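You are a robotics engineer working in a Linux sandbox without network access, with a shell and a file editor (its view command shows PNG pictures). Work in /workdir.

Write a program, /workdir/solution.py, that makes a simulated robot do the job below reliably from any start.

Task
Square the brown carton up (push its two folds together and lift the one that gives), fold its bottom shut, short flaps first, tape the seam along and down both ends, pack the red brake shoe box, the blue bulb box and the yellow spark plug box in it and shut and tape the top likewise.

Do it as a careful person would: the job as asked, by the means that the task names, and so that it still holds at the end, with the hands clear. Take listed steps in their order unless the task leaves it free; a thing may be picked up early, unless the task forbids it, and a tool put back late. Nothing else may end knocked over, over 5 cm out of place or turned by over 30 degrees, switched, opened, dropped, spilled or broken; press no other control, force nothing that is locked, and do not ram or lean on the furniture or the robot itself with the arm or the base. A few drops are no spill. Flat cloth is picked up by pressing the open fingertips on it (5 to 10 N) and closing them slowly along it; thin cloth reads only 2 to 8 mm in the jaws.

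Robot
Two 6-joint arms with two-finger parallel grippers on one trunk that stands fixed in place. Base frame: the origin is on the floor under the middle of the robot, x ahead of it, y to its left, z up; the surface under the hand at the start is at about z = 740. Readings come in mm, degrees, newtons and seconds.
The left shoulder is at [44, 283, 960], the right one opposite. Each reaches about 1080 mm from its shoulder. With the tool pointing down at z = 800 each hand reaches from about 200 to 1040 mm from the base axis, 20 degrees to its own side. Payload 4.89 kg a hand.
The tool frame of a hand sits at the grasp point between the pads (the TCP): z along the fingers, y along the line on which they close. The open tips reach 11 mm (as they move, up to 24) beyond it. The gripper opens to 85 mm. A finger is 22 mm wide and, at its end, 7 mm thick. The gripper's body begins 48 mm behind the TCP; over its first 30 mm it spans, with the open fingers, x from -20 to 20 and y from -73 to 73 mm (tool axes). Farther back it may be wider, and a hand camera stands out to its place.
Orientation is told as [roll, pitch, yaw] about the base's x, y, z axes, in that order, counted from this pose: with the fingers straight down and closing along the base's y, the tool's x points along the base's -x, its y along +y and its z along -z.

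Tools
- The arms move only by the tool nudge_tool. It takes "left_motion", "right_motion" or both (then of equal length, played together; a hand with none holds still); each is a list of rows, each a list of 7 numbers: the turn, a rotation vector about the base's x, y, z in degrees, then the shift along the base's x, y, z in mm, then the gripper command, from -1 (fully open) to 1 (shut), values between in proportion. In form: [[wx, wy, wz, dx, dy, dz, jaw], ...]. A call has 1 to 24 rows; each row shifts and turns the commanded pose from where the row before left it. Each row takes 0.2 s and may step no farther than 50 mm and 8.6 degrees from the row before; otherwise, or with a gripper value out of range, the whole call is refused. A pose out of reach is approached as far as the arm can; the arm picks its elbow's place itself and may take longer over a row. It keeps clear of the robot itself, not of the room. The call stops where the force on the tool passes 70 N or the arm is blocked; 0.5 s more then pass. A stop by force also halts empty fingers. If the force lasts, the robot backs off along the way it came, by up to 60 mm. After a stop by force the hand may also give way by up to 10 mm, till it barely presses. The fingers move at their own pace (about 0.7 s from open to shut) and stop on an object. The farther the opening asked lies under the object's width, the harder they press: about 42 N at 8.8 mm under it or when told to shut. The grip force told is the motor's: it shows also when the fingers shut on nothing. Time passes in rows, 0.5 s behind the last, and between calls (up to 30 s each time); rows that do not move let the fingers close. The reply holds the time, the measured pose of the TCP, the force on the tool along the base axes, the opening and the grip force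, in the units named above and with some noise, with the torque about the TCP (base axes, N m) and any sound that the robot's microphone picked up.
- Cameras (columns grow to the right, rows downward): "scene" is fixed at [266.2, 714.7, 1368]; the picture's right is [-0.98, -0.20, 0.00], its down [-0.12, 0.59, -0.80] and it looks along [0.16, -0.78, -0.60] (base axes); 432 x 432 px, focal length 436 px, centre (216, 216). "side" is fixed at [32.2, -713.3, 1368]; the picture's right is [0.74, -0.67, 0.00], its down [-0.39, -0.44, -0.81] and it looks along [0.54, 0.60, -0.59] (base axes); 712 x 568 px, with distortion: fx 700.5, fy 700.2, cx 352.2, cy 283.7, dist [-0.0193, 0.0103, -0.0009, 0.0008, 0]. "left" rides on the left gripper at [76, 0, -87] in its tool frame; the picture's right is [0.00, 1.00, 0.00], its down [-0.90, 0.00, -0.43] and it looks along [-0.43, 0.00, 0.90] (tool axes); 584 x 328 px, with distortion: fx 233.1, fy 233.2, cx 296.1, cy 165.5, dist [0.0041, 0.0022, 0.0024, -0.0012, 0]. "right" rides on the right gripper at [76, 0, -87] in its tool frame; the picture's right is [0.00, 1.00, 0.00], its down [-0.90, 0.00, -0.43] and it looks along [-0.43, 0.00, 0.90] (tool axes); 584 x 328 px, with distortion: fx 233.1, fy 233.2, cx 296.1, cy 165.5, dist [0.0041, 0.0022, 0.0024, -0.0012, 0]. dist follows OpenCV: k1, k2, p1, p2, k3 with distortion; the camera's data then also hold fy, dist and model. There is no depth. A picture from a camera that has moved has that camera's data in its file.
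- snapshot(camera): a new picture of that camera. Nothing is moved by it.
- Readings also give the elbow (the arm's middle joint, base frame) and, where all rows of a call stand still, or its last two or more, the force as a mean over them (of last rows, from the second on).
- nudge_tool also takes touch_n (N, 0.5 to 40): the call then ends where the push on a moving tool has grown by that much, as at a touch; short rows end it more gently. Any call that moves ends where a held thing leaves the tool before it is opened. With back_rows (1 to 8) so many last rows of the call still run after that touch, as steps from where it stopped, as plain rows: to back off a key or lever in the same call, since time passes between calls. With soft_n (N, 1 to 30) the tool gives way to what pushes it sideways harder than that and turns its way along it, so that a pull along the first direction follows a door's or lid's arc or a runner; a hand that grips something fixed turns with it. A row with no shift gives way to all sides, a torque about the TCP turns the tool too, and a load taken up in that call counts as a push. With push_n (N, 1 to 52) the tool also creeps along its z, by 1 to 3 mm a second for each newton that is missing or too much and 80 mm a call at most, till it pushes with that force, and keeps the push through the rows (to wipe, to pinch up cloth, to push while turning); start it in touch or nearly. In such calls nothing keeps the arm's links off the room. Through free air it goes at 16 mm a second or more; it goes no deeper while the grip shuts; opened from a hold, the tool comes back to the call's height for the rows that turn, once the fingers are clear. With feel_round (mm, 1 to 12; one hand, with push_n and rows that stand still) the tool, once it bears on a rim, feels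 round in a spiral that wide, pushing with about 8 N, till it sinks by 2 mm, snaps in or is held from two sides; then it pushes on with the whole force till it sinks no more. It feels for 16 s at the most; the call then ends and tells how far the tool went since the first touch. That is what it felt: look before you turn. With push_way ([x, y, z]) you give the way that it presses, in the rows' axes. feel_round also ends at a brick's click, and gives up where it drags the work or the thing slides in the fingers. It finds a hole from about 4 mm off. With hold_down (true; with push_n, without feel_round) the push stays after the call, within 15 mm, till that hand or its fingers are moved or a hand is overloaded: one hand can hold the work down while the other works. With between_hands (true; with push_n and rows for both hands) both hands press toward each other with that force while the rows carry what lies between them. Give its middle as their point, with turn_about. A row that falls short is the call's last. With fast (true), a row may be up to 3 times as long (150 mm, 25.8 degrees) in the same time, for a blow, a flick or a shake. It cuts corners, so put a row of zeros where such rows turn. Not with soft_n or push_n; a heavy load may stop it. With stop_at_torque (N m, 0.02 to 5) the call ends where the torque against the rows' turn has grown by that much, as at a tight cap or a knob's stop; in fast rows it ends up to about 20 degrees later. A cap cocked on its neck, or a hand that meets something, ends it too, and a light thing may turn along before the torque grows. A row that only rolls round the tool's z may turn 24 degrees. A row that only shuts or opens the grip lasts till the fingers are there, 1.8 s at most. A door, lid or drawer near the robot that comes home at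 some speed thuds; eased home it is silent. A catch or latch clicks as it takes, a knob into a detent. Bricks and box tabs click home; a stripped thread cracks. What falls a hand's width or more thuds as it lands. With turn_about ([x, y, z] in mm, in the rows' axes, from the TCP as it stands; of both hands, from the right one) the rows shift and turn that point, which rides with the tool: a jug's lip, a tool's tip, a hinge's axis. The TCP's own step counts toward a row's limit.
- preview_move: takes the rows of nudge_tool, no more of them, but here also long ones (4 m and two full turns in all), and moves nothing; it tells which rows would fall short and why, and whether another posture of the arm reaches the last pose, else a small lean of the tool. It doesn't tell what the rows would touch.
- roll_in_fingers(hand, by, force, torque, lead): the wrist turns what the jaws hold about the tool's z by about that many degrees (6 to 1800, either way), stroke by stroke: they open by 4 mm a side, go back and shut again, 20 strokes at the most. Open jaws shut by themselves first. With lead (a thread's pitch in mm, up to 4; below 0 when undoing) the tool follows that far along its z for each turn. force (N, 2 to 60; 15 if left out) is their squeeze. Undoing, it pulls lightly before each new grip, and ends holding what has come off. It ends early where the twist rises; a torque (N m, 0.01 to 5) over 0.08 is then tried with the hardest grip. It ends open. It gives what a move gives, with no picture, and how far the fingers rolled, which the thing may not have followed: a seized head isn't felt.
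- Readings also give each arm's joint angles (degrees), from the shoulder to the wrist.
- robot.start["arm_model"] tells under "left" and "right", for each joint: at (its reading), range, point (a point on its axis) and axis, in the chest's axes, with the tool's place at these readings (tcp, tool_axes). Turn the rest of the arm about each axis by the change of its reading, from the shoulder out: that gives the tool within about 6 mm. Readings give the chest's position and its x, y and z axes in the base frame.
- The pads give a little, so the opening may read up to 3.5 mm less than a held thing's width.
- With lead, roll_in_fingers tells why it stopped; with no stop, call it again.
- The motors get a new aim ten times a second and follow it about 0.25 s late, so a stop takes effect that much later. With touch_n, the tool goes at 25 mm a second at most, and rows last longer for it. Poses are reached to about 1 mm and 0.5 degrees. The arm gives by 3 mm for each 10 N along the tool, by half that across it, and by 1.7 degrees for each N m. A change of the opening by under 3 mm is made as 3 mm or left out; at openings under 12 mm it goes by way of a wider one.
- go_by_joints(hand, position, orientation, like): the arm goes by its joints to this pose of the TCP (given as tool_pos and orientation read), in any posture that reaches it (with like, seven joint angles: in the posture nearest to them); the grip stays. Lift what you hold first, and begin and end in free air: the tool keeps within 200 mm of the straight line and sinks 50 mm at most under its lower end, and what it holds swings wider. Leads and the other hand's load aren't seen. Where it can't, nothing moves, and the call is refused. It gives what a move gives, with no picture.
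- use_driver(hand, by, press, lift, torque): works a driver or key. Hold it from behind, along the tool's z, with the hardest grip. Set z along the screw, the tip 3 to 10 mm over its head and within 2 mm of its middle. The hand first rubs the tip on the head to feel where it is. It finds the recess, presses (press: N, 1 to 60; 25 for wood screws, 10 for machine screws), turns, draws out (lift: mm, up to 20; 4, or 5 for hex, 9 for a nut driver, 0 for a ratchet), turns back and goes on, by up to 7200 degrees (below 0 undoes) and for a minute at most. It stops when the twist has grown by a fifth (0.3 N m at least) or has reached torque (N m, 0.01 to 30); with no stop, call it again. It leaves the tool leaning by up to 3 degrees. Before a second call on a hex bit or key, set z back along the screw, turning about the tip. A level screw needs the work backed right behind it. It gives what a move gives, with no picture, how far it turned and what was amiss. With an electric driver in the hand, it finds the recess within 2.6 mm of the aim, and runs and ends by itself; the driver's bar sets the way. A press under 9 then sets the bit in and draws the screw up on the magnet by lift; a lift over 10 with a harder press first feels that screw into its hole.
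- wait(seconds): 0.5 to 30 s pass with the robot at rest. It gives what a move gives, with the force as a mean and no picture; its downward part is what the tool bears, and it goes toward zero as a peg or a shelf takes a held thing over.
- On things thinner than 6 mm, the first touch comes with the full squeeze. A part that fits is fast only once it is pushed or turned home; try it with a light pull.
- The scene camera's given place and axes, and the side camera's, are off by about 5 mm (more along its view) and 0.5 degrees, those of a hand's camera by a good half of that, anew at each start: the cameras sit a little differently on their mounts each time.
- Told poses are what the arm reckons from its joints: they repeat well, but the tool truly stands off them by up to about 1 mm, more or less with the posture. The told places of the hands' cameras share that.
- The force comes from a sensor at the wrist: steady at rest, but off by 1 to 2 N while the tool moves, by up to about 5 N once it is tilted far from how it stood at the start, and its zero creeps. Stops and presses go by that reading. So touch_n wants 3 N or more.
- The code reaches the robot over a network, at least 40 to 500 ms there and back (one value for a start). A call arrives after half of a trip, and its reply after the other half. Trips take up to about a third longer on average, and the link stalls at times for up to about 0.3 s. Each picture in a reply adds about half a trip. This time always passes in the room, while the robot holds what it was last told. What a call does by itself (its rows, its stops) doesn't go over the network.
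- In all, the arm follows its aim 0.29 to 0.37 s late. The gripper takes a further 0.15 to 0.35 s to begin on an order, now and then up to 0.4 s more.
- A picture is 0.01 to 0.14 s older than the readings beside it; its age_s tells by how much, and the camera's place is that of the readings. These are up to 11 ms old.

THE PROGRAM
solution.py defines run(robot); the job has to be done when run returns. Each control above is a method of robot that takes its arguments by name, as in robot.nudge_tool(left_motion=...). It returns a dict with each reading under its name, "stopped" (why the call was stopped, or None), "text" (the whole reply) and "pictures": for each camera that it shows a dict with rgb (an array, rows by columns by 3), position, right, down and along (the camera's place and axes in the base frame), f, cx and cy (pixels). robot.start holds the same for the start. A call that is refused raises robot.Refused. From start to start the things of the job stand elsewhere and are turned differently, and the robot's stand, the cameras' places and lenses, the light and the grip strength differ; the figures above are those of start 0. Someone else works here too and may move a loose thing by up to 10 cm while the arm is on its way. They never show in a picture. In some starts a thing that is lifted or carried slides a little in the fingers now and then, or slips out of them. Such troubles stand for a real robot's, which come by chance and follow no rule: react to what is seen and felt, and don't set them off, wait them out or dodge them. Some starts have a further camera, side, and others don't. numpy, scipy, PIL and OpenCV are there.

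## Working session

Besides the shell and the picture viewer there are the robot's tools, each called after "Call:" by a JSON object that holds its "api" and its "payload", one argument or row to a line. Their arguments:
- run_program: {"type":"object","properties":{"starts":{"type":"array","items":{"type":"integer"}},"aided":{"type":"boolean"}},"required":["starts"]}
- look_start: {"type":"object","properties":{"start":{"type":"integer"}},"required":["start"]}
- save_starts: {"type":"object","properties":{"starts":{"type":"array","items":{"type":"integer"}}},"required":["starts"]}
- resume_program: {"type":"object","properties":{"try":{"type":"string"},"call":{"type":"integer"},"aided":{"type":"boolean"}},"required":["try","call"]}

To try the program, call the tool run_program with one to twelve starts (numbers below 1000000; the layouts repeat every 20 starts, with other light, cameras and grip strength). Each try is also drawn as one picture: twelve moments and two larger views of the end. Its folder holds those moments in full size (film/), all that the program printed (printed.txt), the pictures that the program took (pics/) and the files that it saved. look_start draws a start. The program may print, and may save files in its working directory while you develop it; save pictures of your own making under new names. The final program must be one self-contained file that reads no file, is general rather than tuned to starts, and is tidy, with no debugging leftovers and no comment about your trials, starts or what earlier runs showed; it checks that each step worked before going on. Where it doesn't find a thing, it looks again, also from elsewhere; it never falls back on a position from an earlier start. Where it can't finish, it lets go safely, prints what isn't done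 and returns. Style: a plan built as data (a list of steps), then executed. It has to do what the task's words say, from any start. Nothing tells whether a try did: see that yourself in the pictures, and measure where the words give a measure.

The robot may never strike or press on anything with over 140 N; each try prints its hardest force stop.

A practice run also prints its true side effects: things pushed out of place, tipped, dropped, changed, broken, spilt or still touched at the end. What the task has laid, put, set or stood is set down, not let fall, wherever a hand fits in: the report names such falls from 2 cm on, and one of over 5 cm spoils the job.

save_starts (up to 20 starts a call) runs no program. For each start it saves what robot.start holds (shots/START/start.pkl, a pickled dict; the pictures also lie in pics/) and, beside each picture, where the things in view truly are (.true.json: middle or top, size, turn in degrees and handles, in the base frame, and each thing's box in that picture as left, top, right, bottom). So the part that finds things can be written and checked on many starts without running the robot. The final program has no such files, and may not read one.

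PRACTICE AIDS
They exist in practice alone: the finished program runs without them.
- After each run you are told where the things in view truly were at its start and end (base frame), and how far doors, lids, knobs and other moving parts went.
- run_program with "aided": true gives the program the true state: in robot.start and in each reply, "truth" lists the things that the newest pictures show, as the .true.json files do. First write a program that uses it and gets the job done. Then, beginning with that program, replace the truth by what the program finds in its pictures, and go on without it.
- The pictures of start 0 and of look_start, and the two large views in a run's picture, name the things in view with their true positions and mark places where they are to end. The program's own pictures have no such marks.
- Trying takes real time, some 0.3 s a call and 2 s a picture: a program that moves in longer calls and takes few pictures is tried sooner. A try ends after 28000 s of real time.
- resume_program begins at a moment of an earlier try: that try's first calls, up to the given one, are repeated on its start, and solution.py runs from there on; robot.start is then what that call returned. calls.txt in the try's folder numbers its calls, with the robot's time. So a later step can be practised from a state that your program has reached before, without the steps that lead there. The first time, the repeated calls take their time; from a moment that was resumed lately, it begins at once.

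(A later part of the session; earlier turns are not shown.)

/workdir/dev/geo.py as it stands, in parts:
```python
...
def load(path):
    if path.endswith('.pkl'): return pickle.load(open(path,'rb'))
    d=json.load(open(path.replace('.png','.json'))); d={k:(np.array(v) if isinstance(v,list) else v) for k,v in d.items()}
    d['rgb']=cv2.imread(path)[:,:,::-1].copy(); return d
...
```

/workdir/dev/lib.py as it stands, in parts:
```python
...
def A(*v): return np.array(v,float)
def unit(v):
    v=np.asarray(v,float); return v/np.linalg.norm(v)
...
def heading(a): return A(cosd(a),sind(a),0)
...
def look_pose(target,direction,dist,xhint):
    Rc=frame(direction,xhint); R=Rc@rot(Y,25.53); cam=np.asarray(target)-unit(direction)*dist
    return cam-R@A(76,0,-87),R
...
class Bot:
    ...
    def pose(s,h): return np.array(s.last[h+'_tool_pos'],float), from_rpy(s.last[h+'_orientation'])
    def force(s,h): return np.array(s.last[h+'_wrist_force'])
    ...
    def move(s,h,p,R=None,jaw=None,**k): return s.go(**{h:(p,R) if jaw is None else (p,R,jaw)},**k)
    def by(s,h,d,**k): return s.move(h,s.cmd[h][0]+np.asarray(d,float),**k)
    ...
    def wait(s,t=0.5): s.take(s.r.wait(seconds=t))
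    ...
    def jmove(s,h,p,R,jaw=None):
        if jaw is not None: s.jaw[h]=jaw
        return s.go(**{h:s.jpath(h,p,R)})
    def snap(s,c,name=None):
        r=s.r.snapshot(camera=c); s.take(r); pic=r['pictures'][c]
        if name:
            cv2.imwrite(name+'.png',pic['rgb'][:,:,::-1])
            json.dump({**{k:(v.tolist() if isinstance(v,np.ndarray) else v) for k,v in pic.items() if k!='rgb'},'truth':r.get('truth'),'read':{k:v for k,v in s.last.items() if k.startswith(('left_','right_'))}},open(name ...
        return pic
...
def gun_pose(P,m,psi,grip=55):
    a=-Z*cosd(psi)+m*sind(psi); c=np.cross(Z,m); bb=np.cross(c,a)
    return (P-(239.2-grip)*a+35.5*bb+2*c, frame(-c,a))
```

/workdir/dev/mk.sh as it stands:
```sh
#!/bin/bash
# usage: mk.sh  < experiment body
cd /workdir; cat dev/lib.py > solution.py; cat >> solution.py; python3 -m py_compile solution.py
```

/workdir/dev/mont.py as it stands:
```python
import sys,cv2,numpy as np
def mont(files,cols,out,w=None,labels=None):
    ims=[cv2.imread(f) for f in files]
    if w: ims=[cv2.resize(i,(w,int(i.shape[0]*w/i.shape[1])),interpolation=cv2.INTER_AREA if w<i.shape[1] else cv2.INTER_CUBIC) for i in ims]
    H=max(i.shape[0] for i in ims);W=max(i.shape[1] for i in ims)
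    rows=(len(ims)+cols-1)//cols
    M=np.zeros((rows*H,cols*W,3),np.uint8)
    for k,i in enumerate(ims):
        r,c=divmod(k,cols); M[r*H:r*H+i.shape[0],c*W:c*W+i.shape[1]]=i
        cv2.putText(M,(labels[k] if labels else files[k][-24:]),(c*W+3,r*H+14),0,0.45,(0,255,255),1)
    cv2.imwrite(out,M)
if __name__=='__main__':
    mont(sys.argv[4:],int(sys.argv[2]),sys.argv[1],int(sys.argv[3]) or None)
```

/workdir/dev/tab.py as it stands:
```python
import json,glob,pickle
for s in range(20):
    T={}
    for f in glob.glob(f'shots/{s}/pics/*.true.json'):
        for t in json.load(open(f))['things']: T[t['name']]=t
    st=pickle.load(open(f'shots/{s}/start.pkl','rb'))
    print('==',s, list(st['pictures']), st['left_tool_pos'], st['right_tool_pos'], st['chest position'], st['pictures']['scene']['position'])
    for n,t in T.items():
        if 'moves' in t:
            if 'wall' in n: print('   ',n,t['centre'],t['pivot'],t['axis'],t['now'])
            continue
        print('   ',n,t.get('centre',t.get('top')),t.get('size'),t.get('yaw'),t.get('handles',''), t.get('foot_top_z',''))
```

View /workdir/start0/pics/000_side.png

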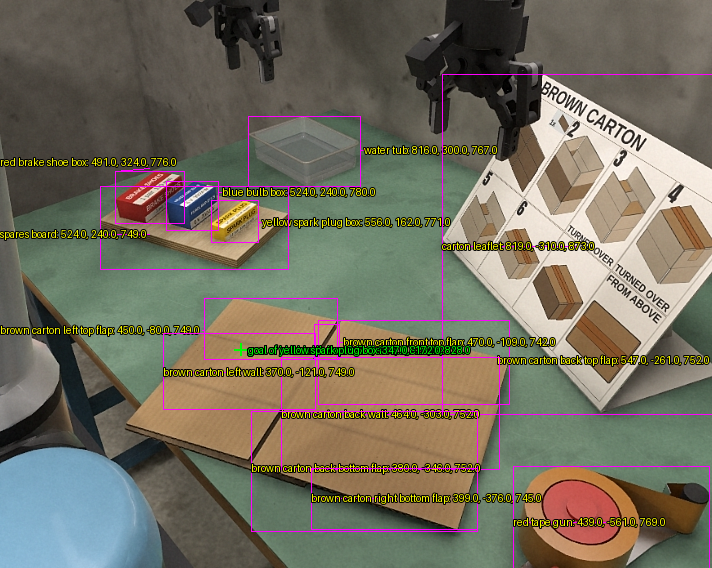

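```bash
cd /workdir && python3 -c "
import json
for f in ['shots/2/pics/000_scene.true.json']:
    d=json.load(open(f))
    for t in (d if isinstance(d,list) else d.get('things',d)): print(t)
"; ls runs/011_start2 runs/013_start2 runs/011_start2/pics; cat runs/011_start2/calls.txt | head -50; python3 dev/tab.py
```

```text
{'name': 'brown carton', 'centre': [583.0, -195.0, 742.0], 'size': [240.0, 101.0, 4.0], 'yaw': -66.0, 'tilt': 0, 'foot_top_z': [740.0, 743.0]}
{'name': 'red brake shoe box', 'centre': [582.0, 99.0, 776.0], 'size': [115.0, 56.0, 36.0], 'yaw': 121.0, 'tilt': 0, 'foot_top_z': [758.0, 794.0], 'box': [117, 152, 172, 187]}
{'name': 'brown carton inside', 'top': [543.0, -213.0, 828.0], 'size': [228.0, 158.0], 'yaw': -66.0}
{'name': 'blue bulb box', 'centre': [662.0, 141.0, 780.0], 'size': [78.0, 46.0, 44.0], 'yaw': 118.0, 'tilt': 0, 'foot_top_z': [758.0, 802.0], 'box': [145, 134, 182, 164]}
{'name': 'yellow spark plug box', 'centre': [738.0, 180.0, 771.0], 'size': [90.0, 28.0, 27.0], 'yaw': 114.0, 'tilt': 0, 'foot_top_z': [758.0, 785.0], 'box': [163, 125, 197, 147]}
{'name': 'brown carton back bottom flap', 'centre': [568.0, -388.0, 752.0], 'handles': [[553.0, -438.0, 752.0]], 'moves': 'turns', 'axis': [0.41, -0.91, 0.0], 'pivot': [608.0, -371.0, 752.0], 'now': 0.0, 'shut_open': [90.0, 0.0], 'box': [210, 272, 352, 361]}
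{'name': 'brown carton right bottom flap', 'centre': [586.0, -419.0, 745.0], 'handles': [[543.0, -408.0, 744.0]], 'moves': 'turns', 'axis': [-0.41, 0.91, -0.03], 'pivot': [626.0, -401.0, 745.0], 'now': -0.0, 'shut_open': [90.0, 0.0], 'box': [246, 321, 351, 353]}
{'name': 'brown carton back wall', 'centre': [654.0, -350.0, 752.0], 'moves': 'turns', 'axis': [-0.91, -0.41, 0.0], 'pivot': [703.0, -459.0, 750.0], 'now': 178.0, 'shut_open': [90.0, 0.0], 'box': [230, 238, 368, 322]}
{'name': 'spares board', 'centre': [662.0, 141.0, 749.0], 'size': [160.0, 280.0, 18.0], 'yaw': 118.0, 'tilt': 0, 'foot_top_z': [740.0, 758.0], 'box': [107, 124, 215, 202]}
{'name': 'red tape gun', 'centre': [667.0, -613.0, 769.0], 'size': [307.0, 125.0, 58.0], 'yaw': 0.0, 'tilt': 0, 'foot_top_z': [740.0, 798.0], 'handles': [[573.0, -630.0, 769.0]], 'box': [372, 315, 432, 432]}
{'name': 'brown carton back top flap', 'centre': [739.0, -311.0, 752.0], 'handles': [[771.0, -296.0, 752.0]], 'moves': 'turns', 'axis': [-0.41, 0.91, 0.0], 'pivot': [700.0, -329.0, 752.0], 'now': 0.0, 'shut_open': [90.0, 0.0], 'box': [254, 215, 376, 280]}
{'name': 'brown carton front bottom flap', 'centre': [498.0, -234.0, 742.0], 'handles': [[450.0, -213.0, 742.0]], 'moves': 'turns', 'axis': [-0.41, 0.91, 0.0], 'pivot': [537.0, -216.0, 742.0], 'now': 0.0, 'shut_open': [90.0, 0.0], 'box': [134, 272, 243, 322]}
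{'name': 'brown carton left bottom flap', 'centre': [487.0, -200.0, 749.0], 'handles': [[467.0, -240.0, 750.0]], 'moves': 'turns', 'axis': [0.41, -0.91, 0.03], 'pivot': [526.0, -182.0, 749.0], 'now': 0.0, 'shut_open': [90.0, 0.0], 'box': [135, 243, 230, 302]}
{'name': 'brown carton left wall', 'centre': [569.0, -163.0, 749.0], 'moves': 'turns', 'axis': [-0.91, -0.41, 0.0], 'pivot': [604.0, -240.0, 750.0], 'now': 2.0, 'shut_open': [90.0, 0.0], 'box': [158, 216, 251, 270]}
{'name': 'brown carton front top flap', 'centre': [669.0, -156.0, 742.0], 'handles': [[700.0, -142.0, 742.0]], 'moves': 'turns', 'axis': [0.41, -0.91, 0.0], 'pivot': [629.0, -174.0, 742.0], 'now': 0.0, 'shut_open': [90.0, 0.0], 'box': [251, 217, 268, 239]}
{'name': 'brown carton left top flap', 'centre': [651.0, -126.0, 749.0], 'handles': [[682.0, -111.0, 749.0]], 'moves': 'turns', 'axis': [-0.41, 0.91, -0.03], 'pivot': [611.0, -144.0, 749.0], 'now': 0.0, 'shut_open': [90.0, 0.0], 'box': [183, 195, 266, 239]}
runs/011_start2:
calls.txt
film
film.png
held.json
held.png
l0.json
l0.png
l1.json
l1.png
pics
printed.txt
s1.json
s1.png
solution.py
up.json
up.png

runs/011_start2/pics:
000_left.json
000_left.png
000_right.json
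000_right.png
000_scene.json
000_scene.png
000_side.json
000_side.png
008_right.json
008_right.png
013_side.json
013_side.png
019_left.json
019_left.png
029_left.json
029_left.png
030_side.json
030_side.png

runs/013_start2:
calls.txt
film
film.png
l0.json
l0.png
l1.json
l1.png
pics
printed.txt
s1.json
s1.png
solution.py
1 5.7 s nudge_tool
2 8.4 s nudge_tool
3 10.4 s nudge_tool
4 12.8 s nudge_tool
5 15.9 s nudge_tool
6 16.1 s snapshot
7 22.0 s nudge_tool
8 24.1 s nudge_tool
9 25.9 s wait
10 26.1 s snapshot
11 29.2 s nudge_tool
12 30.6 s nudge_tool
13 32.2 s nudge_tool
14 33.3 s nudge_tool
15 33.5 s snapshot
16 35.0 s nudge_tool
17 36.8 s nudge_tool
18 37.9 s nudge_tool
19 39.6 s nudge_tool
20 41.4 s nudge_tool
21 43.1 s nudge_tool
22 44.9 s nudge_tool
23 45.1 s snapshot
24 45.5 s snapshot
== 0 ['scene', 'right', 'left', 'side'] [647.1, 214.9, 993.1] [599.8, -275.2, 1055.4] [0.1, 0.2, 960.1] [ 266.2  714.7 1368. ]
    brown carton [386.0, -152.0, 742.0] [240.0, 101.0, 4.0] -63.0  [740.0, 743.0]
    red brake shoe box [491.0, 324.0, 776.0] [115.0, 56.0, 36.0] 26.0  [758.0, 794.0]
    brown carton inside [347.0, -172.0, 828.0] [228.0, 158.0] -63.0  
    blue bulb box [524.0, 240.0, 780.0] [78.0, 46.0, 44.0] 22.0  [758.0, 802.0]
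    yellow spark plug box [556.0, 162.0, 771.0] [90.0, 28.0, 27.0] 19.0  [758.0, 785.0]
    spares board [524.0, 240.0, 749.0] [160.0, 280.0, 18.0] 22.0  [740.0, 758.0]
    water tub [816.0, 300.0, 767.0] [175.0, 135.0, 55.0] -90.0  [740.0, 795.0]
    carton leaflet [819.0, -310.0, 873.0] [420.0, 193.0, 265.0] -111.0  [740.0, 1005.0]
    brown carton back wall [464.0, -303.0, 752.0] [518.0, -410.0, 750.0] [-0.89, -0.46, 0.0] 178.0
    brown carton left wall [370.0, -121.0, 749.0] [409.0, -196.0, 750.0] [-0.89, -0.46, 0.0] 2.0
    red tape gun [439.0, -561.0, 769.0] [307.0, 125.0, 58.0] -3.0 [[345.0, -573.0, 769.0]] [740.0, 798.0]
== 1 ['scene', 'right', 'left', 'side'] [515.7, 220.3, 1087.8] [649.5, -345.3, 1059.7] [0.1, 0.2, 960.1] [ 105.7  407.4 1628.4]
    brown carton [333.0, -137.0, 742.0] [240.0, 101.0, 4.0] -90.0  [740.0, 743.0]
    red brake shoe box [521.0, 117.0, 776.0] [115.0, 56.0, 36.0] -102.0  [758.0, 794.0]
    brown carton inside [288.0, -137.0, 828.0] [228.0, 158.0] -90.0  
    blue bulb box [434.0, 141.0, 780.0] [78.0, 46.0, 44.0] -106.0  [758.0, 802.0]
    yellow spark plug box [352.0, 164.0, 771.0] [90.0, 28.0, 27.0] -109.0  [758.0, 785.0]
    carton leaflet [793.0, -309.0, 873.0] [420.0, 193.0, 265.0] -96.0  [740.0, 1005.0]
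    spares board [434.0, 141.0, 749.0] [160.0, 280.0, 18.0] -106.0  [740.0, 758.0]
    red tape gun [441.0, -565.0, 769.0] [307.0, 125.0, 58.0] -2.0 [[347.0, -579.0, 769.0]] [740.0, 798.0]
    water tub [766.0, 300.0, 767.0] [175.0, 135.0, 55.0] -90.0  [740.0, 795.0]
    brown carton back wall [332.0, -307.0, 752.0] [331.0, -427.0, 750.0] [-1.0, 0.01, 0.0] 178.0
    brown carton right wall [331.0, -343.0, 745.0] [332.0, -257.0, 743.0] [-1.0, 0.01, 0.0] 2.0
== 2 ['scene', 'right', 'left', 'side'] [642.1, 197.6, 1054.7] [608.0, -435.6, 1038.1] [-0.0, -0.1, 960.1] [ 194.1 -687.  1398.2]
    brown carton [583.0, -195.0, 742.0] [240.0, 101.0, 4.0] -66.0  [740.0, 743.0]
    red brake shoe box [582.0, 99.0, 776.0] [115.0, 56.0, 36.0] 121.0  [758.0, 794.0]
    brown carton inside [543.0, -213.0, 828.0] [228.0, 158.0] -66.0  
    blue bulb box [662.0, 141.0, 780.0] [78.0, 46.0, 44.0] 118.0  [758.0, 802.0]
    yellow spark plug box [738.0, 180.0, 771.0] [90.0, 28.0, 27.0] 114.0  [758.0, 785.0]
    brown carton back wall [654.0, -350.0, 752.0] [703.0, -459.0, 750.0] [-0.91, -0.41, 0.0] 178.0
    spares board [662.0, 141.0, 749.0] [160.0, 280.0, 18.0] 118.0  [740.0, 758.0]
    red tape gun [667.0, -613.0, 769.0] [307.0, 125.0, 58.0] 0.0 [[573.0, -630.0, 769.0]] [740.0, 798.0]
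    brown carton left wall [569.0, -163.0, 749.0] [604.0, -240.0, 750.0] [-0.91, -0.41, 0.0] 2.0
== 3 ['scene', 'right', 'left', 'side'] [626.1, 200.3, 1005.0] [547.8, -244.9, 1069.0] [-0.1, 0.2, 960.1] [ 248.9 -735.9 1505.9]
    brown carton [381.0, -115.0, 742.0] [240.0, 101.0, 4.0] -90.0  [740.0, 743.0]
    red brake shoe box [378.0, 136.0, 776.0] [115.0, 56.0, 36.0] 96.0  [758.0, 794.0]
    brown carton inside [336.0, -115.0, 828.0] [228.0, 158.0] -90.0  
    blue bulb box [468.0, 139.0, 780.0] [78.0, 46.0, 44.0] 92.0  [758.0, 802.0]
    yellow spark plug box [553.0, 142.0, 771.0] [90.0, 28.0, 27.0] 89.0  [758.0, 785.0]
    water tub [766.0, 300.0, 767.0] [175.0, 135.0, 55.0] -90.0  [740.0, 795.0]
    spares board [468.0, 139.0, 749.0] [160.0, 280.0, 18.0] 92.0  [740.0, 758.0]
    brown carton back wall [381.0, -285.0, 752.0] [381.0, -405.0, 750.0] [-1.0, 0.0, 0.0] 178.0
    brown carton right wall [381.0, -320.0, 745.0] [381.0, -235.0, 743.0] [-1.0, 0.0, 0.0] 2.0
    carton leaflet [836.0, -200.0, 873.0] [420.0, 193.0, 265.0] -90.0  [740.0, 1005.0]
    brown carton left wall [381.0, -80.0, 749.0] [381.0, -165.0, 750.0] [-1.0, 0.0, 0.0] 2.0
== 4 ['scene', 'right', 'left', 'side'] [552.0, 97.5, 984.9] [588.3, -420.1, 1002.4] [0.0, 0.1, 959.9] [ 140.8 -792.1 1399.9]
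    red brake shoe box [474.0, 174.0, 776.0] [115.0, 56.0, 36.0] -45.0  [758.0, 794.0]
    brown carton inside [293.0, -199.0, 828.0] [228.0, 158.0] -76.0  
    blue bulb box [407.0, 115.0, 780.0] [78.0, 46.0, 44.0] -49.0  [758.0, 802.0]
    yellow spark plug box [343.0, 59.0, 771.0] [90.0, 28.0, 27.0] -52.0  [758.0, 785.0]
    spares board [407.0, 115.0, 749.0] [160.0, 280.0, 18.0] -49.0  [740.0, 758.0]
    carton leaflet [772.0, -300.0, 873.0] [420.0, 193.0, 265.0] -108.0  [740.0, 1005.0]
    water tub [766.0, 200.0, 767.0] [175.0, 135.0, 55.0] -90.0  [740.0, 795.0]
    brown carton right wall [384.0, -388.0, 745.0] [365.0, -305.0, 743.0] [-0.97, -0.23, 0.0] 2.0
    brown carton back wall [376.0, -354.0, 752.0] [404.0, -470.0, 750.0] [-0.97, -0.23, 0.0] 178.0
    red tape gun [430.0, -648.0, 769.0] [307.0, 125.0, 58.0] -7.0 [[336.0, -654.0, 769.0]] [740.0, 798.0]
== 5 ['scene', 'right', 'left', 'side'] [606.8, 172.6, 1054.8] [596.1, -326.2, 988.5] [-0.1, -0.0, 960.2] [ 186.4  389.2 1613.5]
    brown carton [431.0, -165.0, 742.0] [240.0, 101.0, 4.0] -90.0  [740.0, 743.0]
    red brake shoe box [398.0, 85.0, 776.0] [115.0, 56.0, 36.0] 126.0  [758.0, 794.0]
    brown carton inside [386.0, -165.0, 828.0] [228.0, 158.0] -90.0  
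    blue bulb box [474.0, 133.0, 780.0] [78.0, 46.0, 44.0] 122.0  [758.0, 802.0]
    yellow spark plug box [546.0, 178.0, 771.0] [90.0, 28.0, 27.0] 119.0  [758.0, 785.0]
    brown carton back wall [431.0, -335.0, 752.0] [431.0, -455.0, 750.0] [-1.0, 0.0, 0.0] 178.0
    brown carton right wall [431.0, -370.0, 745.0] [431.0, -285.0, 743.0] [-1.0, 0.0, 0.0] 2.0
    carton leaflet [886.0, -250.0, 873.0] [420.0, 193.0, 265.0] -90.0  [740.0, 1005.0]
    spares board [474.0, 133.0, 749.0] [160.0, 280.0, 18.0] 122.0  [740.0, 758.0]
    brown carton left wall [431.0, -130.0, 749.0] [431.0, -215.0, 750.0] [-1.0, 0.0, 0.0] 2.0
== 6 ['scene', 'right', 'left', 'side'] [549.4, 110.2, 990.0] [660.9, -448.2, 1035.5] [0.0, 0.0, 960.1] [  355.1 -1199.7  2144.5]
    brown carton [376.0, -216.0, 742.0] [240.0, 101.0, 4.0] -28.0  [740.0, 743.0]
    red brake shoe box [401.0, 241.0, 776.0] [115.0, 56.0, 36.0] -19.0  [758.0, 794.0]
    brown carton inside [355.0, -255.0, 828.0] [228.0, 158.0] -28.0  
    blue bulb box [366.0, 158.0, 780.0] [78.0, 46.0, 44.0] -23.0  [758.0, 802.0]
    yellow spark plug box [334.0, 79.0, 771.0] [90.0, 28.0, 27.0] -26.0  [758.0, 785.0]
    spares board [366.0, 158.0, 749.0] [160.0, 280.0, 18.0] -23.0  [740.0, 758.0]
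    water tub [766.0, 250.0, 767.0] [175.0, 135.0, 55.0] -90.0  [740.0, 795.0]
    brown carton back wall [526.0, -295.0, 752.0] [632.0, -350.0, 750.0] [-0.46, -0.89, 0.0] 178.0
    carton leaflet [811.0, -206.0, 873.0] [420.0, 193.0, 265.0] -83.0  [740.0, 1005.0]
    red tape gun [432.0, -598.0, 769.0] [307.0, 125.0, 58.0] -9.0 [[336.0, -601.0, 769.0]] [740.0, 798.0]
    yellow duster [609.0, -793.0, 762.0] None None  
== 7 ['scene', 'right', 'left', 'side'] [701.3, 391.9, 1039.9] [547.7, -118.7, 1088.2] [0.1, 0.1, 960.1] [ 256.3 -625.2 1533.5]
    red brake shoe box [526.0, 262.0, 776.0] [115.0, 56.0, 36.0] -79.0  [758.0, 794.0]
    brown carton inside [374.0, -30.0, 828.0] [228.0, 158.0] -99.0  
    blue bulb box [437.0, 250.0, 780.0] [78.0, 46.0, 44.0] -83.0  [758.0, 802.0]
    yellow spark plug box [353.0, 240.0, 771.0] [90.0, 28.0, 27.0] -86.0  [758.0, 785.0]
    water tub [816.0, 350.0, 767.0] [175.0, 135.0, 55.0] -90.0  [740.0, 795.0]
    brown carton left wall [423.0, -2.0, 749.0] [411.0, -86.0, 750.0] [-0.99, 0.15, 0.0] 2.0
    brown carton back wall [393.0, -204.0, 752.0] [375.0, -323.0, 750.0] [-0.99, 0.15, 0.0] 178.0
    brown carton right wall [388.0, -239.0, 745.0] [400.0, -155.0, 743.0] [-0.99, 0.15, 0.0] 2.0
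    carton leaflet [837.0, -19.0, 873.0] [420.0, 193.0, 265.0] -84.0  [740.0, 1005.0]
    spares board [437.0, 250.0, 749.0] [160.0, 280.0, 18.0] -83.0  [740.0, 758.0]
== 8 ['scene', 'right', 'left', 'side'] [688.7, 264.8, 1034.1] [593.6, -307.4, 983.2] [0.1, -0.2, 960.0] [ 281.1  394.4 1655.7]
    red brake shoe box [429.0, 83.0, 776.0] [115.0, 56.0, 36.0] 141.0  [758.0, 794.0]
    brown carton inside [375.0, -171.0, 828.0] [228.0, 158.0] -88.0  
    blue bulb box [489.0, 150.0, 780.0] [78.0, 46.0, 44.0] 138.0  [758.0, 802.0]
    yellow spark plug box [546.0, 213.0, 771.0] [90.0, 28.0, 27.0] 134.0  [758.0, 785.0]
    brown carton back wall [426.0, -339.0, 752.0] [430.0, -459.0, 750.0] [-1.0, -0.04, 0.0] 178.0
    brown carton right wall [427.0, -374.0, 745.0] [424.0, -289.0, 743.0] [-1.0, -0.04, 0.0] 2.0
    water tub [816.0, 250.0, 767.0] [175.0, 135.0, 55.0] -90.0  [740.0, 795.0]
    brown carton left wall [418.0, -134.0, 749.0] [421.0, -219.0, 750.0] [-1.0, -0.04, 0.0] 2.0
    carton leaflet [844.0, -120.0, 873.0] [420.0, 193.0, 265.0] -96.0  [740.0, 1005.0]
    spares board [489.0, 150.0, 749.0] [160.0, 280.0, 18.0] 138.0  [740.0, 758.0]
== 9 ['scene', 'right', 'left', 'side'] [550.8, 103.3, 1077.5] [635.8, -459.4, 986.8] [-0.1, 0.0, 959.9] [  27.  -706.4 1412.2]
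    brown carton [433.0, -202.0, 742.0] [240.0, 101.0, 4.0] -36.0  [740.0, 743.0]
    red brake shoe box [301.0, 102.0, 776.0] [115.0, 56.0, 36.0] 84.0  [758.0, 794.0]
    brown carton inside [407.0, -238.0, 828.0] [228.0, 158.0] -36.0  
    blue bulb box [390.0, 87.0, 780.0] [78.0, 46.0, 44.0] 81.0  [758.0, 802.0]
    yellow spark plug box [474.0, 74.0, 771.0] [90.0, 28.0, 27.0] 77.0  [758.0, 785.0]
    carton leaflet [826.0, -333.0, 873.0] [420.0, 193.0, 265.0] -102.0  [740.0, 1005.0]
    brown carton back wall [571.0, -301.0, 752.0] [668.0, -371.0, 750.0] [-0.58, -0.81, 0.0] 178.0
    red tape gun [469.0, -650.0, 769.0] [307.0, 125.0, 58.0] -4.0 [[374.0, -660.0, 769.0]] [740.0, 798.0]
    spares board [390.0, 87.0, 749.0] [160.0, 280.0, 18.0] 81.0  [740.0, 758.0]
    water tub [766.0, 200.0, 767.0] [175.0, 135.0, 55.0] -90.0  [740.0, 795.0]
== 10 ['scene', 'right', 'left', 'side'] [550.3, 105.4, 1045.0] [670.9, -363.7, 1047.1] [0.1, -0.1, 960.0] [ 324.2 -845.7 1386.9]
    brown carton [410.0, -176.0, 742.0] [240.0, 101.0, 4.0] -98.0  [740.0, 743.0]
    red brake shoe box [413.0, 58.0, 776.0] [115.0, 56.0, 36.0] -143.0  [758.0, 794.0]
    brown carton inside [366.0, -170.0, 828.0] [228.0, 158.0] -98.0  
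    blue bulb box [364.0, 133.0, 780.0] [78.0, 46.0, 44.0] -147.0  [758.0, 802.0]
    yellow spark plug box [318.0, 204.0, 771.0] [90.0, 28.0, 27.0] -150.0  [758.0, 785.0]
    carton leaflet [810.0, -202.0, 873.0] [420.0, 193.0, 265.0] -78.0  [740.0, 1005.0]
    spares board [364.0, 133.0, 749.0] [160.0, 280.0, 18.0] -147.0  [740.0, 758.0]
    water tub [766.0, 200.0, 767.0] [175.0, 135.0, 55.0] -90.0  [740.0, 795.0]
    brown carton left wall [416.0, -141.0, 749.0] [403.0, -225.0, 750.0] [-0.99, 0.14, 0.0] 2.0
    brown carton back wall [386.0, -344.0, 752.0] [368.0, -463.0, 750.0] [-0.99, 0.14, 0.0] 178.0
    brown carton right wall [381.0, -379.0, 745.0] [393.0, -295.0, 743.0] [-0.99, 0.14, 0.0] 2.0
== 11 ['scene', 'right', 'left', 'side'] [548.5, 118.1, 1088.8] [677.3, -413.9, 1086.8] [0.1, -0.1, 959.9] [ 164.2 -764.  1492.4]
    brown carton [381.0, -140.0, 742.0] [240.0, 101.0, 4.0] -92.0  [740.0, 743.0]
    red brake shoe box [464.0, 116.0, 776.0] [115.0, 56.0, 36.0] -87.0  [758.0, 794.0]
    brown carton inside [337.0, -139.0, 828.0] [228.0, 158.0] -92.0  
    blue bulb box [374.0, 116.0, 780.0] [78.0, 46.0, 44.0] -91.0  [758.0, 802.0]
    yellow spark plug box [289.0, 117.0, 771.0] [90.0, 28.0, 27.0] -94.0  [758.0, 785.0]
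    carton leaflet [767.0, -201.0, 873.0] [420.0, 193.0, 265.0] -99.0  [740.0, 1005.0]
    spares board [374.0, 116.0, 749.0] [160.0, 280.0, 18.0] -91.0  [740.0, 758.0]
    red tape gun [389.0, -544.0, 769.0] [307.0, 125.0, 58.0] -1.0 [[295.0, -559.0, 769.0]] [740.0, 798.0]
    water tub [766.0, 300.0, 767.0] [175.0, 135.0, 55.0] -90.0  [740.0, 795.0]
    brown carton left wall [382.0, -105.0, 749.0] [380.0, -190.0, 750.0] [-1.0, 0.03, 0.0] 2.0
== 12 ['scene', 'right', 'left', 'side'] [531.0, 178.8, 1029.5] [531.8, -315.9, 1079.0] [0.1, 0.0, 960.0] [  42.3 -664.6 1459.2]
    brown carton [472.0, -182.0, 742.0] [240.0, 101.0, 4.0] -88.0  [740.0, 743.0]
    red brake shoe box [370.0, 128.0, 776.0] [115.0, 56.0, 36.0] 127.0  [758.0, 794.0]
    brown carton inside [428.0, -184.0, 828.0] [228.0, 158.0] -88.0  
    blue bulb box [445.0, 178.0, 780.0] [78.0, 46.0, 44.0] 124.0  [758.0, 802.0]
    yellow spark plug box [516.0, 225.0, 771.0] [90.0, 28.0, 27.0] 121.0  [758.0, 785.0]
    spares board [445.0, 178.0, 749.0] [160.0, 280.0, 18.0] 124.0  [740.0, 758.0]
    brown carton back wall [479.0, -352.0, 752.0] [483.0, -472.0, 750.0] [-1.0, -0.04, 0.0] 178.0
    brown carton left wall [471.0, -147.0, 749.0] [474.0, -232.0, 750.0] [-1.0, -0.04, 0.0] 2.0
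    water tub [816.0, 250.0, 767.0] [175.0, 135.0, 55.0] -90.0  [740.0, 795.0]
    red tape gun [461.0, -590.0, 769.0] [307.0, 125.0, 58.0] 0.0 [[367.0, -607.0, 769.0]] [740.0, 798.0]
== 13 ['scene', 'right', 'left', 'side'] [540.0, 150.7, 1065.1] [483.2, -284.4, 1090.9] [-0.2, 0.1, 960.0] [ 164.5  661.2 1350.9]
    brown carton [345.0, -159.0, 742.0] [240.0, 101.0, 4.0] -63.0  [740.0, 743.0]
    red brake shoe box [434.0, 261.0, 776.0] [115.0, 56.0, 36.0] -32.0  [758.0, 794.0]
    brown carton inside [306.0, -179.0, 828.0] [228.0, 158.0] -63.0  
    blue bulb box [381.0, 188.0, 780.0] [78.0, 46.0, 44.0] -36.0  [758.0, 802.0]
    yellow spark plug box [331.0, 119.0, 771.0] [90.0, 28.0, 27.0] -39.0  [758.0, 785.0]
    brown carton back wall [423.0, -310.0, 752.0] [478.0, -417.0, 750.0] [-0.89, -0.46, 0.0] 178.0
    brown carton right wall [439.0, -342.0, 745.0] [400.0, -266.0, 743.0] [-0.89, -0.46, 0.0] 2.0
    spares board [381.0, 188.0, 749.0] [160.0, 280.0, 18.0] -36.0  [740.0, 758.0]
    brown carton left wall [329.0, -128.0, 749.0] [368.0, -203.0, 750.0] [-0.89, -0.46, 0.0] 2.0
    water tub [766.0, 300.0, 767.0] [175.0, 135.0, 55.0] -90.0  [740.0, 795.0]
== 14 ['scene', 'right', 'left', 'side'] [582.1, 170.4, 1024.6] [531.8, -329.7, 1066.1] [-0.0, 0.0, 959.9] [   38.2 -1038.9  1680. ]
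    brown carton [433.0, -199.0, 742.0] [240.0, 101.0, 4.0] -92.0  [740.0, 743.0]
    red brake shoe box [424.0, 138.0, 776.0] [115.0, 56.0, 36.0] 115.0  [758.0, 794.0]
    brown carton inside [388.0, -197.0, 828.0] [228.0, 158.0] -92.0  
    blue bulb box [508.0, 170.0, 780.0] [78.0, 46.0, 44.0] 111.0  [758.0, 802.0]
    yellow spark plug box [587.0, 201.0, 771.0] [90.0, 28.0, 27.0] 108.0  [758.0, 785.0]
    spares board [508.0, 170.0, 749.0] [160.0, 280.0, 18.0] 111.0  [740.0, 758.0]
    brown carton back wall [426.0, -368.0, 752.0] [422.0, -488.0, 750.0] [-1.0, 0.04, 0.0] 178.0
    brown carton right wall [425.0, -404.0, 745.0] [428.0, -319.0, 743.0] [-1.0, 0.04, 0.0] 2.0
    water tub [816.0, 250.0, 767.0] [175.0, 135.0, 55.0] -90.0  [740.0, 795.0]
    brown carton left wall [434.0, -163.0, 749.0] [431.0, -248.0, 750.0] [-1.0, 0.04, 0.0] 2.0
== 15 ['scene', 'right', 'left', 'side'] [595.7, 184.7, 1052.3] [499.4, -363.9, 1082.1] [0.0, 0.2, 960.1] [ 111.4 -821.7 1404.6]
    brown carton [495.0, -230.0, 742.0] [240.0, 101.0, 4.0] -86.0  [740.0, 743.0]
    red brake shoe box [525.0, 62.0, 776.0] [115.0, 56.0, 36.0] -170.0  [758.0, 794.0]
    brown carton inside [451.0, -233.0, 828.0] [228.0, 158.0] -86.0  
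    blue bulb box [515.0, 152.0, 780.0] [78.0, 46.0, 44.0] -174.0  [758.0, 802.0]
    yellow spark plug box [506.0, 236.0, 771.0] [90.0, 28.0, 27.0] -177.0  [758.0, 785.0]
    spares board [515.0, 152.0, 749.0] [160.0, 280.0, 18.0] -174.0  [740.0, 758.0]
    brown carton back wall [508.0, -399.0, 752.0] [517.0, -519.0, 750.0] [-1.0, -0.07, 0.0] 178.0
    brown carton right wall [511.0, -435.0, 745.0] [504.0, -350.0, 743.0] [-1.0, -0.07, 0.0] 2.0
    water tub [816.0, 250.0, 767.0] [175.0, 135.0, 55.0] -90.0  [740.0, 795.0]
    brown carton left wall [493.0, -195.0, 749.0] [499.0, -280.0, 750.0] [-1.0, -0.07, 0.0] 2.0
== 16 ['scene', 'right', 'left', 'side'] [554.9, 241.4, 995.5] [591.5, -232.5, 1024.9] [0.1, 0.1, 959.9] [ 277.5 -745.6 1394.5]
    brown carton [421.0, -77.0, 742.0] [240.0, 101.0, 4.0] 4.0  [740.0, 743.0]
    red brake shoe box [537.0, 354.0, 776.0] [115.0, 56.0, 36.0] -9.0  [758.0, 794.0]
    brown carton inside [424.0, -121.0, 828.0] [228.0, 158.0] 4.0  
    blue bulb box [518.0, 266.0, 780.0] [78.0, 46.0, 44.0] -12.0  [758.0, 802.0]
    yellow spark plug box [500.0, 183.0, 771.0] [90.0, 28.0, 27.0] -16.0  [758.0, 785.0]
    spares board [518.0, 266.0, 749.0] [160.0, 280.0, 18.0] -12.0  [740.0, 758.0]
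    carton leaflet [844.0, -237.0, 873.0] [420.0, 193.0, 265.0] -101.0  [740.0, 1005.0]
    brown carton back wall [591.0, -65.0, 752.0] [710.0, -57.0, 750.0] [0.07, -1.0, 0.0] 178.0
    water tub [816.0, 350.0, 767.0] [175.0, 135.0, 55.0] -90.0  [740.0, 795.0]
== 17 ['scene', 'right', 'left', 'side'] [639.2, 301.1, 1072.6] [660.4, -283.0, 1045.8] [0.1, -0.1, 960.2] [-112.7  257.4 1573.7]
    brown carton [355.0, -119.0, 742.0] [240.0, 101.0, 4.0] -89.0  [740.0, 743.0]
    red brake shoe box [442.0, 284.0, 776.0] [115.0, 56.0, 36.0] -25.0  [758.0, 794.0]
    brown carton inside [310.0, -120.0, 828.0] [228.0, 158.0] -89.0  
    blue bulb box [398.0, 206.0, 780.0] [78.0, 46.0, 44.0] -29.0  [758.0, 802.0]
    yellow spark plug box [357.0, 131.0, 771.0] [90.0, 28.0, 27.0] -32.0  [758.0, 785.0]
    carton leaflet [787.0, -106.0, 873.0] [420.0, 193.0, 265.0] -71.0  [740.0, 1005.0]
    water tub [766.0, 300.0, 767.0] [175.0, 135.0, 55.0] -90.0  [740.0, 795.0]
    spares board [398.0, 206.0, 749.0] [160.0, 280.0, 18.0] -29.0  [740.0, 758.0]
    brown carton back wall [359.0, -288.0, 752.0] [362.0, -408.0, 750.0] [-1.0, -0.02, 0.0] 178.0
== 18 ['scene', 'right', 'left', 'side'] [537.2, 160.2, 1015.9] [491.3, -346.2, 1063.1] [-0.1, 0.1, 960.1] [ 144.3  323.6 1585.1]
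    brown carton [381.0, -183.0, 742.0] [240.0, 101.0, 4.0] -68.0  [740.0, 743.0]
    red brake shoe box [383.0, 214.0, 776.0] [115.0, 56.0, 36.0] 0.0  [758.0, 794.0]
    brown carton inside [339.0, -200.0, 828.0] [228.0, 158.0] -68.0  
    blue bulb box [378.0, 124.0, 780.0] [78.0, 46.0, 44.0] -3.0  [758.0, 802.0]
    yellow spark plug box [373.0, 39.0, 771.0] [90.0, 28.0, 27.0] -7.0  [758.0, 785.0]
    spares board [378.0, 124.0, 749.0] [160.0, 280.0, 18.0] -3.0  [740.0, 758.0]
    brown carton back wall [445.0, -341.0, 752.0] [490.0, -452.0, 750.0] [-0.93, -0.38, 0.0] 178.0
    brown carton left wall [368.0, -151.0, 749.0] [400.0, -229.0, 750.0] [-0.93, -0.38, 0.0] 2.0
    red tape gun [446.0, -603.0, 769.0] [307.0, 125.0, 58.0] -4.0 [[351.0, -615.0, 769.0]] [740.0, 798.0]
    water tub [816.0, 250.0, 767.0] [175.0, 135.0, 55.0] -90.0  [740.0, 795.0]
== 19 ['scene', 'right', 'left', 'side'] [629.2, 216.6, 1052.7] [635.3, -321.7, 988.9] [-0.1, -0.0, 960.2] [ 226.8 -903.3 1781.1]
    red brake shoe box [386.0, 264.0, 776.0] [115.0, 56.0, 36.0] 21.0  [758.0, 794.0]
    brown carton inside [327.0, -134.0, 828.0] [228.0, 158.0] -81.0  
    blue bulb box [412.0, 178.0, 780.0] [78.0, 46.0, 44.0] 17.0  [758.0, 802.0]
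    yellow spark plug box [437.0, 97.0, 771.0] [90.0, 28.0, 27.0] 14.0  [758.0, 785.0]
    carton leaflet [827.0, -228.0, 873.0] [420.0, 193.0, 265.0] -103.0  [740.0, 1005.0]
    brown carton back wall [397.0, -295.0, 752.0] [416.0, -414.0, 750.0] [-0.99, -0.16, 0.0] 178.0
    brown carton right wall [403.0, -330.0, 745.0] [390.0, -246.0, 743.0] [-0.99, -0.16, 0.0] 2.0
    water tub [816.0, 250.0, 767.0] [175.0, 135.0, 55.0] -90.0  [740.0, 795.0]
    red tape gun [484.0, -594.0, 769.0] [307.0, 125.0, 58.0] 7.0 [[393.0, -621.0, 769.0]] [740.0, 798.0]
    spares board [412.0, 178.0, 749.0] [160.0, 280.0, 18.0] 17.0  [740.0, 758.0]
```

```bash
cd /workdir && python3 dev/mont.py /tmp/m.png 2 800 runs/011_start2/held.png runs/011_start2/l1.png runs/013_start2/l0.png runs/013_start2/l1.png
```

```text
(no output)
```

View /tmp/m.png

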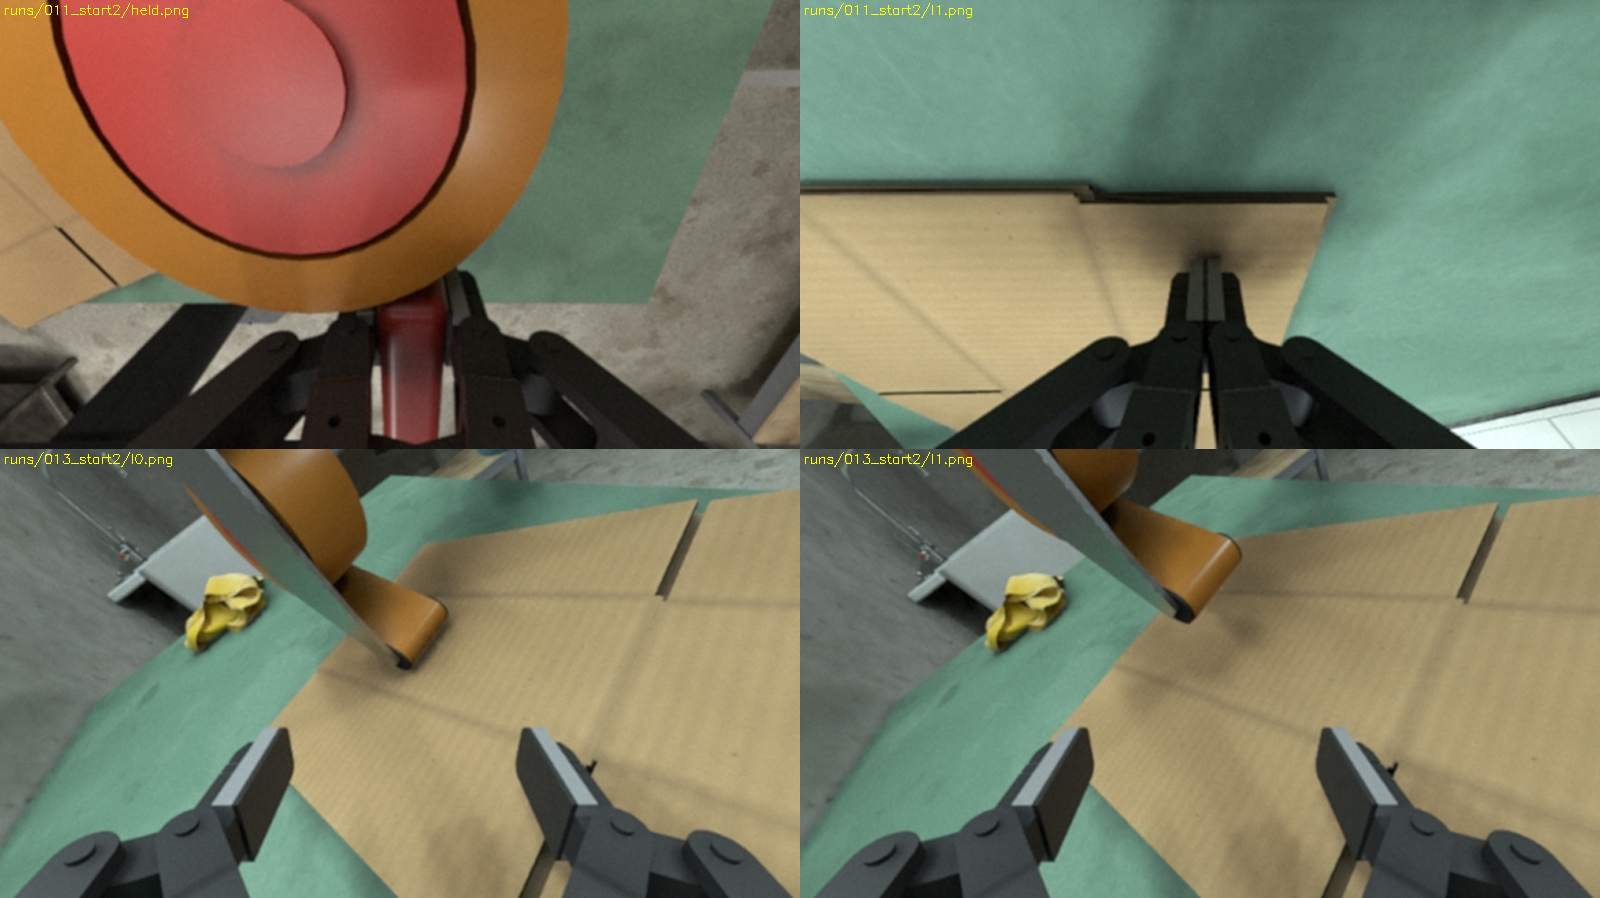

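```bash
cd /workdir && dev/mk.sh <<'EOF'
def run(robot):
    b=Bot(robot); h='right'
    u=heading(-66); m=-u; v=np.cross(Z,u); O=A(583,-195,740)
    b.by('left',[0,0,100]); b.by(h,[0,0,60])
    def test(tag,S,m,psi,F,d,push=None):
        S=S+A(0,0,12+12.5)
        b.jmove(h,*gun_pose(S+[0,0,50],m,psi)); b.wait(0.5); f0=b.force(h)
        b.move(h,*gun_pose(S+[0,0,12],m,psi)); b.by(h,[0,0,-25],touch_n=4); dz=(b.pose(h)[0]-gun_pose(S,m,psi)[0])[2]
        b.by(h,[0,0,-(F-5)/2.]); b.wait(2); out=[]
        def rec(): f=b.force(h)-f0; out.append(np.round([f@m,f[2]],1).tolist())
        rec()
        for i in range(3): b.by(h,m*d/3,step=5); rec()
        b.by(h,[0,0,30],step=5); rec(); b.by(h,[0,0,30],step=5); rec()
        print(tag,'dz %.1f'%dz,out,[l for l in b.last['text'].split('\n') if 'sound' in l]); b.snap('left',tag)
    b.jmove('left',*look_pose(O+200*u,unit(u*0.5-v*0.6-Z*0.7),300,Z),-1)
    test('a',O+250*u+70*v,m,35,15,60)
    test('b',O+250*u+0*v,m,-30,15,60)
    test('c',O+190*u-70*v,m,0,15,-60)
    test('d',O+250*u+0*v,m,15,30,60)
    b.snap('side','s1'); print(b.last['text'])
EOF
```

```text
(no output)
```

Call:
{"api": "resume_program", "payload": {
  "try": "011_start2",
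  "call": 24,
  "aided": true
}}

```text
start 2: the program ran to its end; ended at 137 s after 52 calls; force stops 0; side effects: parcel gun is still touched; picture: runs/014_start2/film.png
truly, at the start (base frame, mm): brown carton middle [583.0, -195.0, 742.0], turned -66.0 degrees; red brake shoe box middle [582.0, 99.0, 776.0], turned 121.0 degrees; brown carton inside top [543.0, -213.0, 828.0], turned -66.0 degrees; blue bulb box middle [662.0, 141.0, 780.0], turned 118.0 degrees; yellow spark plug box middle [738.0, 180.0, 771.0], turned 114.0 degrees; brown carton back bottom flap middle [568.0, -388.0, 752.0], turned to 0.0 degrees (shut 90.0, open 0.0); brown carton right bottom flap middle [586.0, -419.0, 745.0], turned to -0.0 degrees (shut 90.0, open 0.0); brown carton back wall middle [654.0, -350.0, 752.0], turned to 178.0 degrees (shut 90.0, open 0.0); spares board middle [662.0, 141.0, 749.0], turned 118.0 degrees; red tape gun middle [667.0, -613.0, 769.0], turned 0.0 degrees; brown carton back top flap middle [739.0, -311.0, 752.0], turned to 0.0 degrees (shut 90.0, open 0.0); brown carton front bottom flap middle [498.0, -234.0, 742.0], turned to 0.0 degrees (shut 90.0, open 0.0); brown carton left bottom flap middle [487.0, -200.0, 749.0], turned to 0.0 degrees (shut 90.0, open 0.0); brown carton left wall middle [569.0, -163.0, 749.0], turned to 2.0 degrees (shut 90.0, open 0.0); brown carton front top flap middle [669.0, -156.0, 742.0], turned to 0.0 degrees (shut 90.0, open 0.0); brown carton left top flap middle [651.0, -126.0, 749.0], turned to 0.0 degrees (shut 90.0, open 0.0)
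truly, at the end (base frame, mm): red brake shoe box middle [582.0, 99.0, 776.0], turned 121.0 degrees; brown carton inside top [543.0, -213.0, 828.0], turned -66.0 degrees; blue bulb box middle [662.0, 141.0, 780.0], turned 118.0 degrees; yellow spark plug box middle [738.0, 180.0, 771.0], turned 114.0 degrees; red tape gun middle [694.0, -449.0, 931.0], turned 111.0 degrees; brown carton back top flap middle [739.0, -311.0, 752.0], turned to 0.0 degrees (shut 90.0, open 0.0); brown carton front top flap middle [669.0, -156.0, 742.0], turned to 0.0 degrees (shut 90.0, open 0.0); brown carton left top flap middle [651.0, -126.0, 748.0], turned to 0.3 degrees (shut 90.0, open 0.0); brown carton back wall middle [654.0, -350.0, 752.0], turned to 178.0 degrees (shut 90.0, open 0.0); brown carton left wall middle [569.0, -163.0, 749.0], turned to 2.0 degrees (shut 90.0, open 0.0); brown carton back bottom flap middle [568.0, -388.0, 751.0], turned to 0.3 degrees (shut 90.0, open 0.0); brown carton front bottom flap middle [498.0, -234.0, 742.0], turned to 0.0 degrees (shut 90.0, open 0.0); brown carton left bottom flap middle [487.0, -200.0, 749.0], turned to 0.0 degrees (shut 90.0, open 0.0); carton leaflet middle [1081.0, -159.0, 873.0], turned -96.0 degrees; spares board middle [662.0, 141.0, 749.0], turned 118.0 degrees; yellow duster middle [859.0, -793.0, 762.0], its own corners [[918.0, -770.0, 745.0], [965.0, -834.0, 757.0], [809.0, -735.0, 783.0], [854.0, -703.0, 741.0]], 20% lying open
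truly, parts that move: brown carton back bottom flap turns from 90 (shut) to 0 (open) degrees: 0 at the start, 0 to 0.3 on the way, 0.3 at the end; brown carton right bottom flap turns from 90 (shut) to 0 (open) degrees: -0 at the start, -0 to -0 on the way, -0 at the end; brown carton back wall turns from 90 (shut) to 0 (open) degrees: 178 at the start, 178 to 178 on the way, 178 at the end; brown carton back top flap turns from 90 (shut) to 0 (open) degrees: 0 at the start, 0 to 0 on the way, 0 at the end; brown carton front bottom flap turns from 90 (shut) to 0 (open) degrees: 0 at the start, 0 to 0 on the way, 0 at the end; brown carton left bottom flap turns from 90 (shut) to 0 (open) degrees: 0 at the start, 0 to 0 on the way, 0 at the end; brown carton left wall turns from 90 (shut) to 0 (open) degrees: 2 at the start, 2 to 2 on the way, 2 at the end; brown carton front top flap turns from 90 (shut) to 0 (open) degrees: 0 at the start, 0 to 0 on the way, 0 at the end
  STOP 58.8 stopped in row 1 (right hand): the arm was blocked (forearm on something outside); the commanded pose is now the measured one
a dz 25.0 [[-0.7, 0.4], [-1.3, 0.9], [-0.9, 0.2], [-0.6, 0.7], [-0.7, 0.1], [-0.5, 0.3]] []
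b dz -5.6 [[0.7, 11.3], [-1.5, 9.7], [-1.7, 9.7], [-1.5, 11.1], [-0.5, -0.2], [0.7, -0.3]] []
c dz -3.1 [[-2.5, 14.1], [1.2, 11.7], [-0.0, 7.7], [0.9, 7.3], [-0.6, -0.7], [0.1, -0.7]] []
d dz -6.2 [[-3.2, 16.1], [-2.9, 15.7], [-3.0, 15.7], [-2.4, 15.6], [-0.4, -0.5], [0.3, -0.3]] []
taken
```

```bash
cd /workdir/runs/014_start2 && python3 ../../dev/mont.py /tmp/m.png 2 700 a.png b.png c.png d.png
```

```text
(no output)
```

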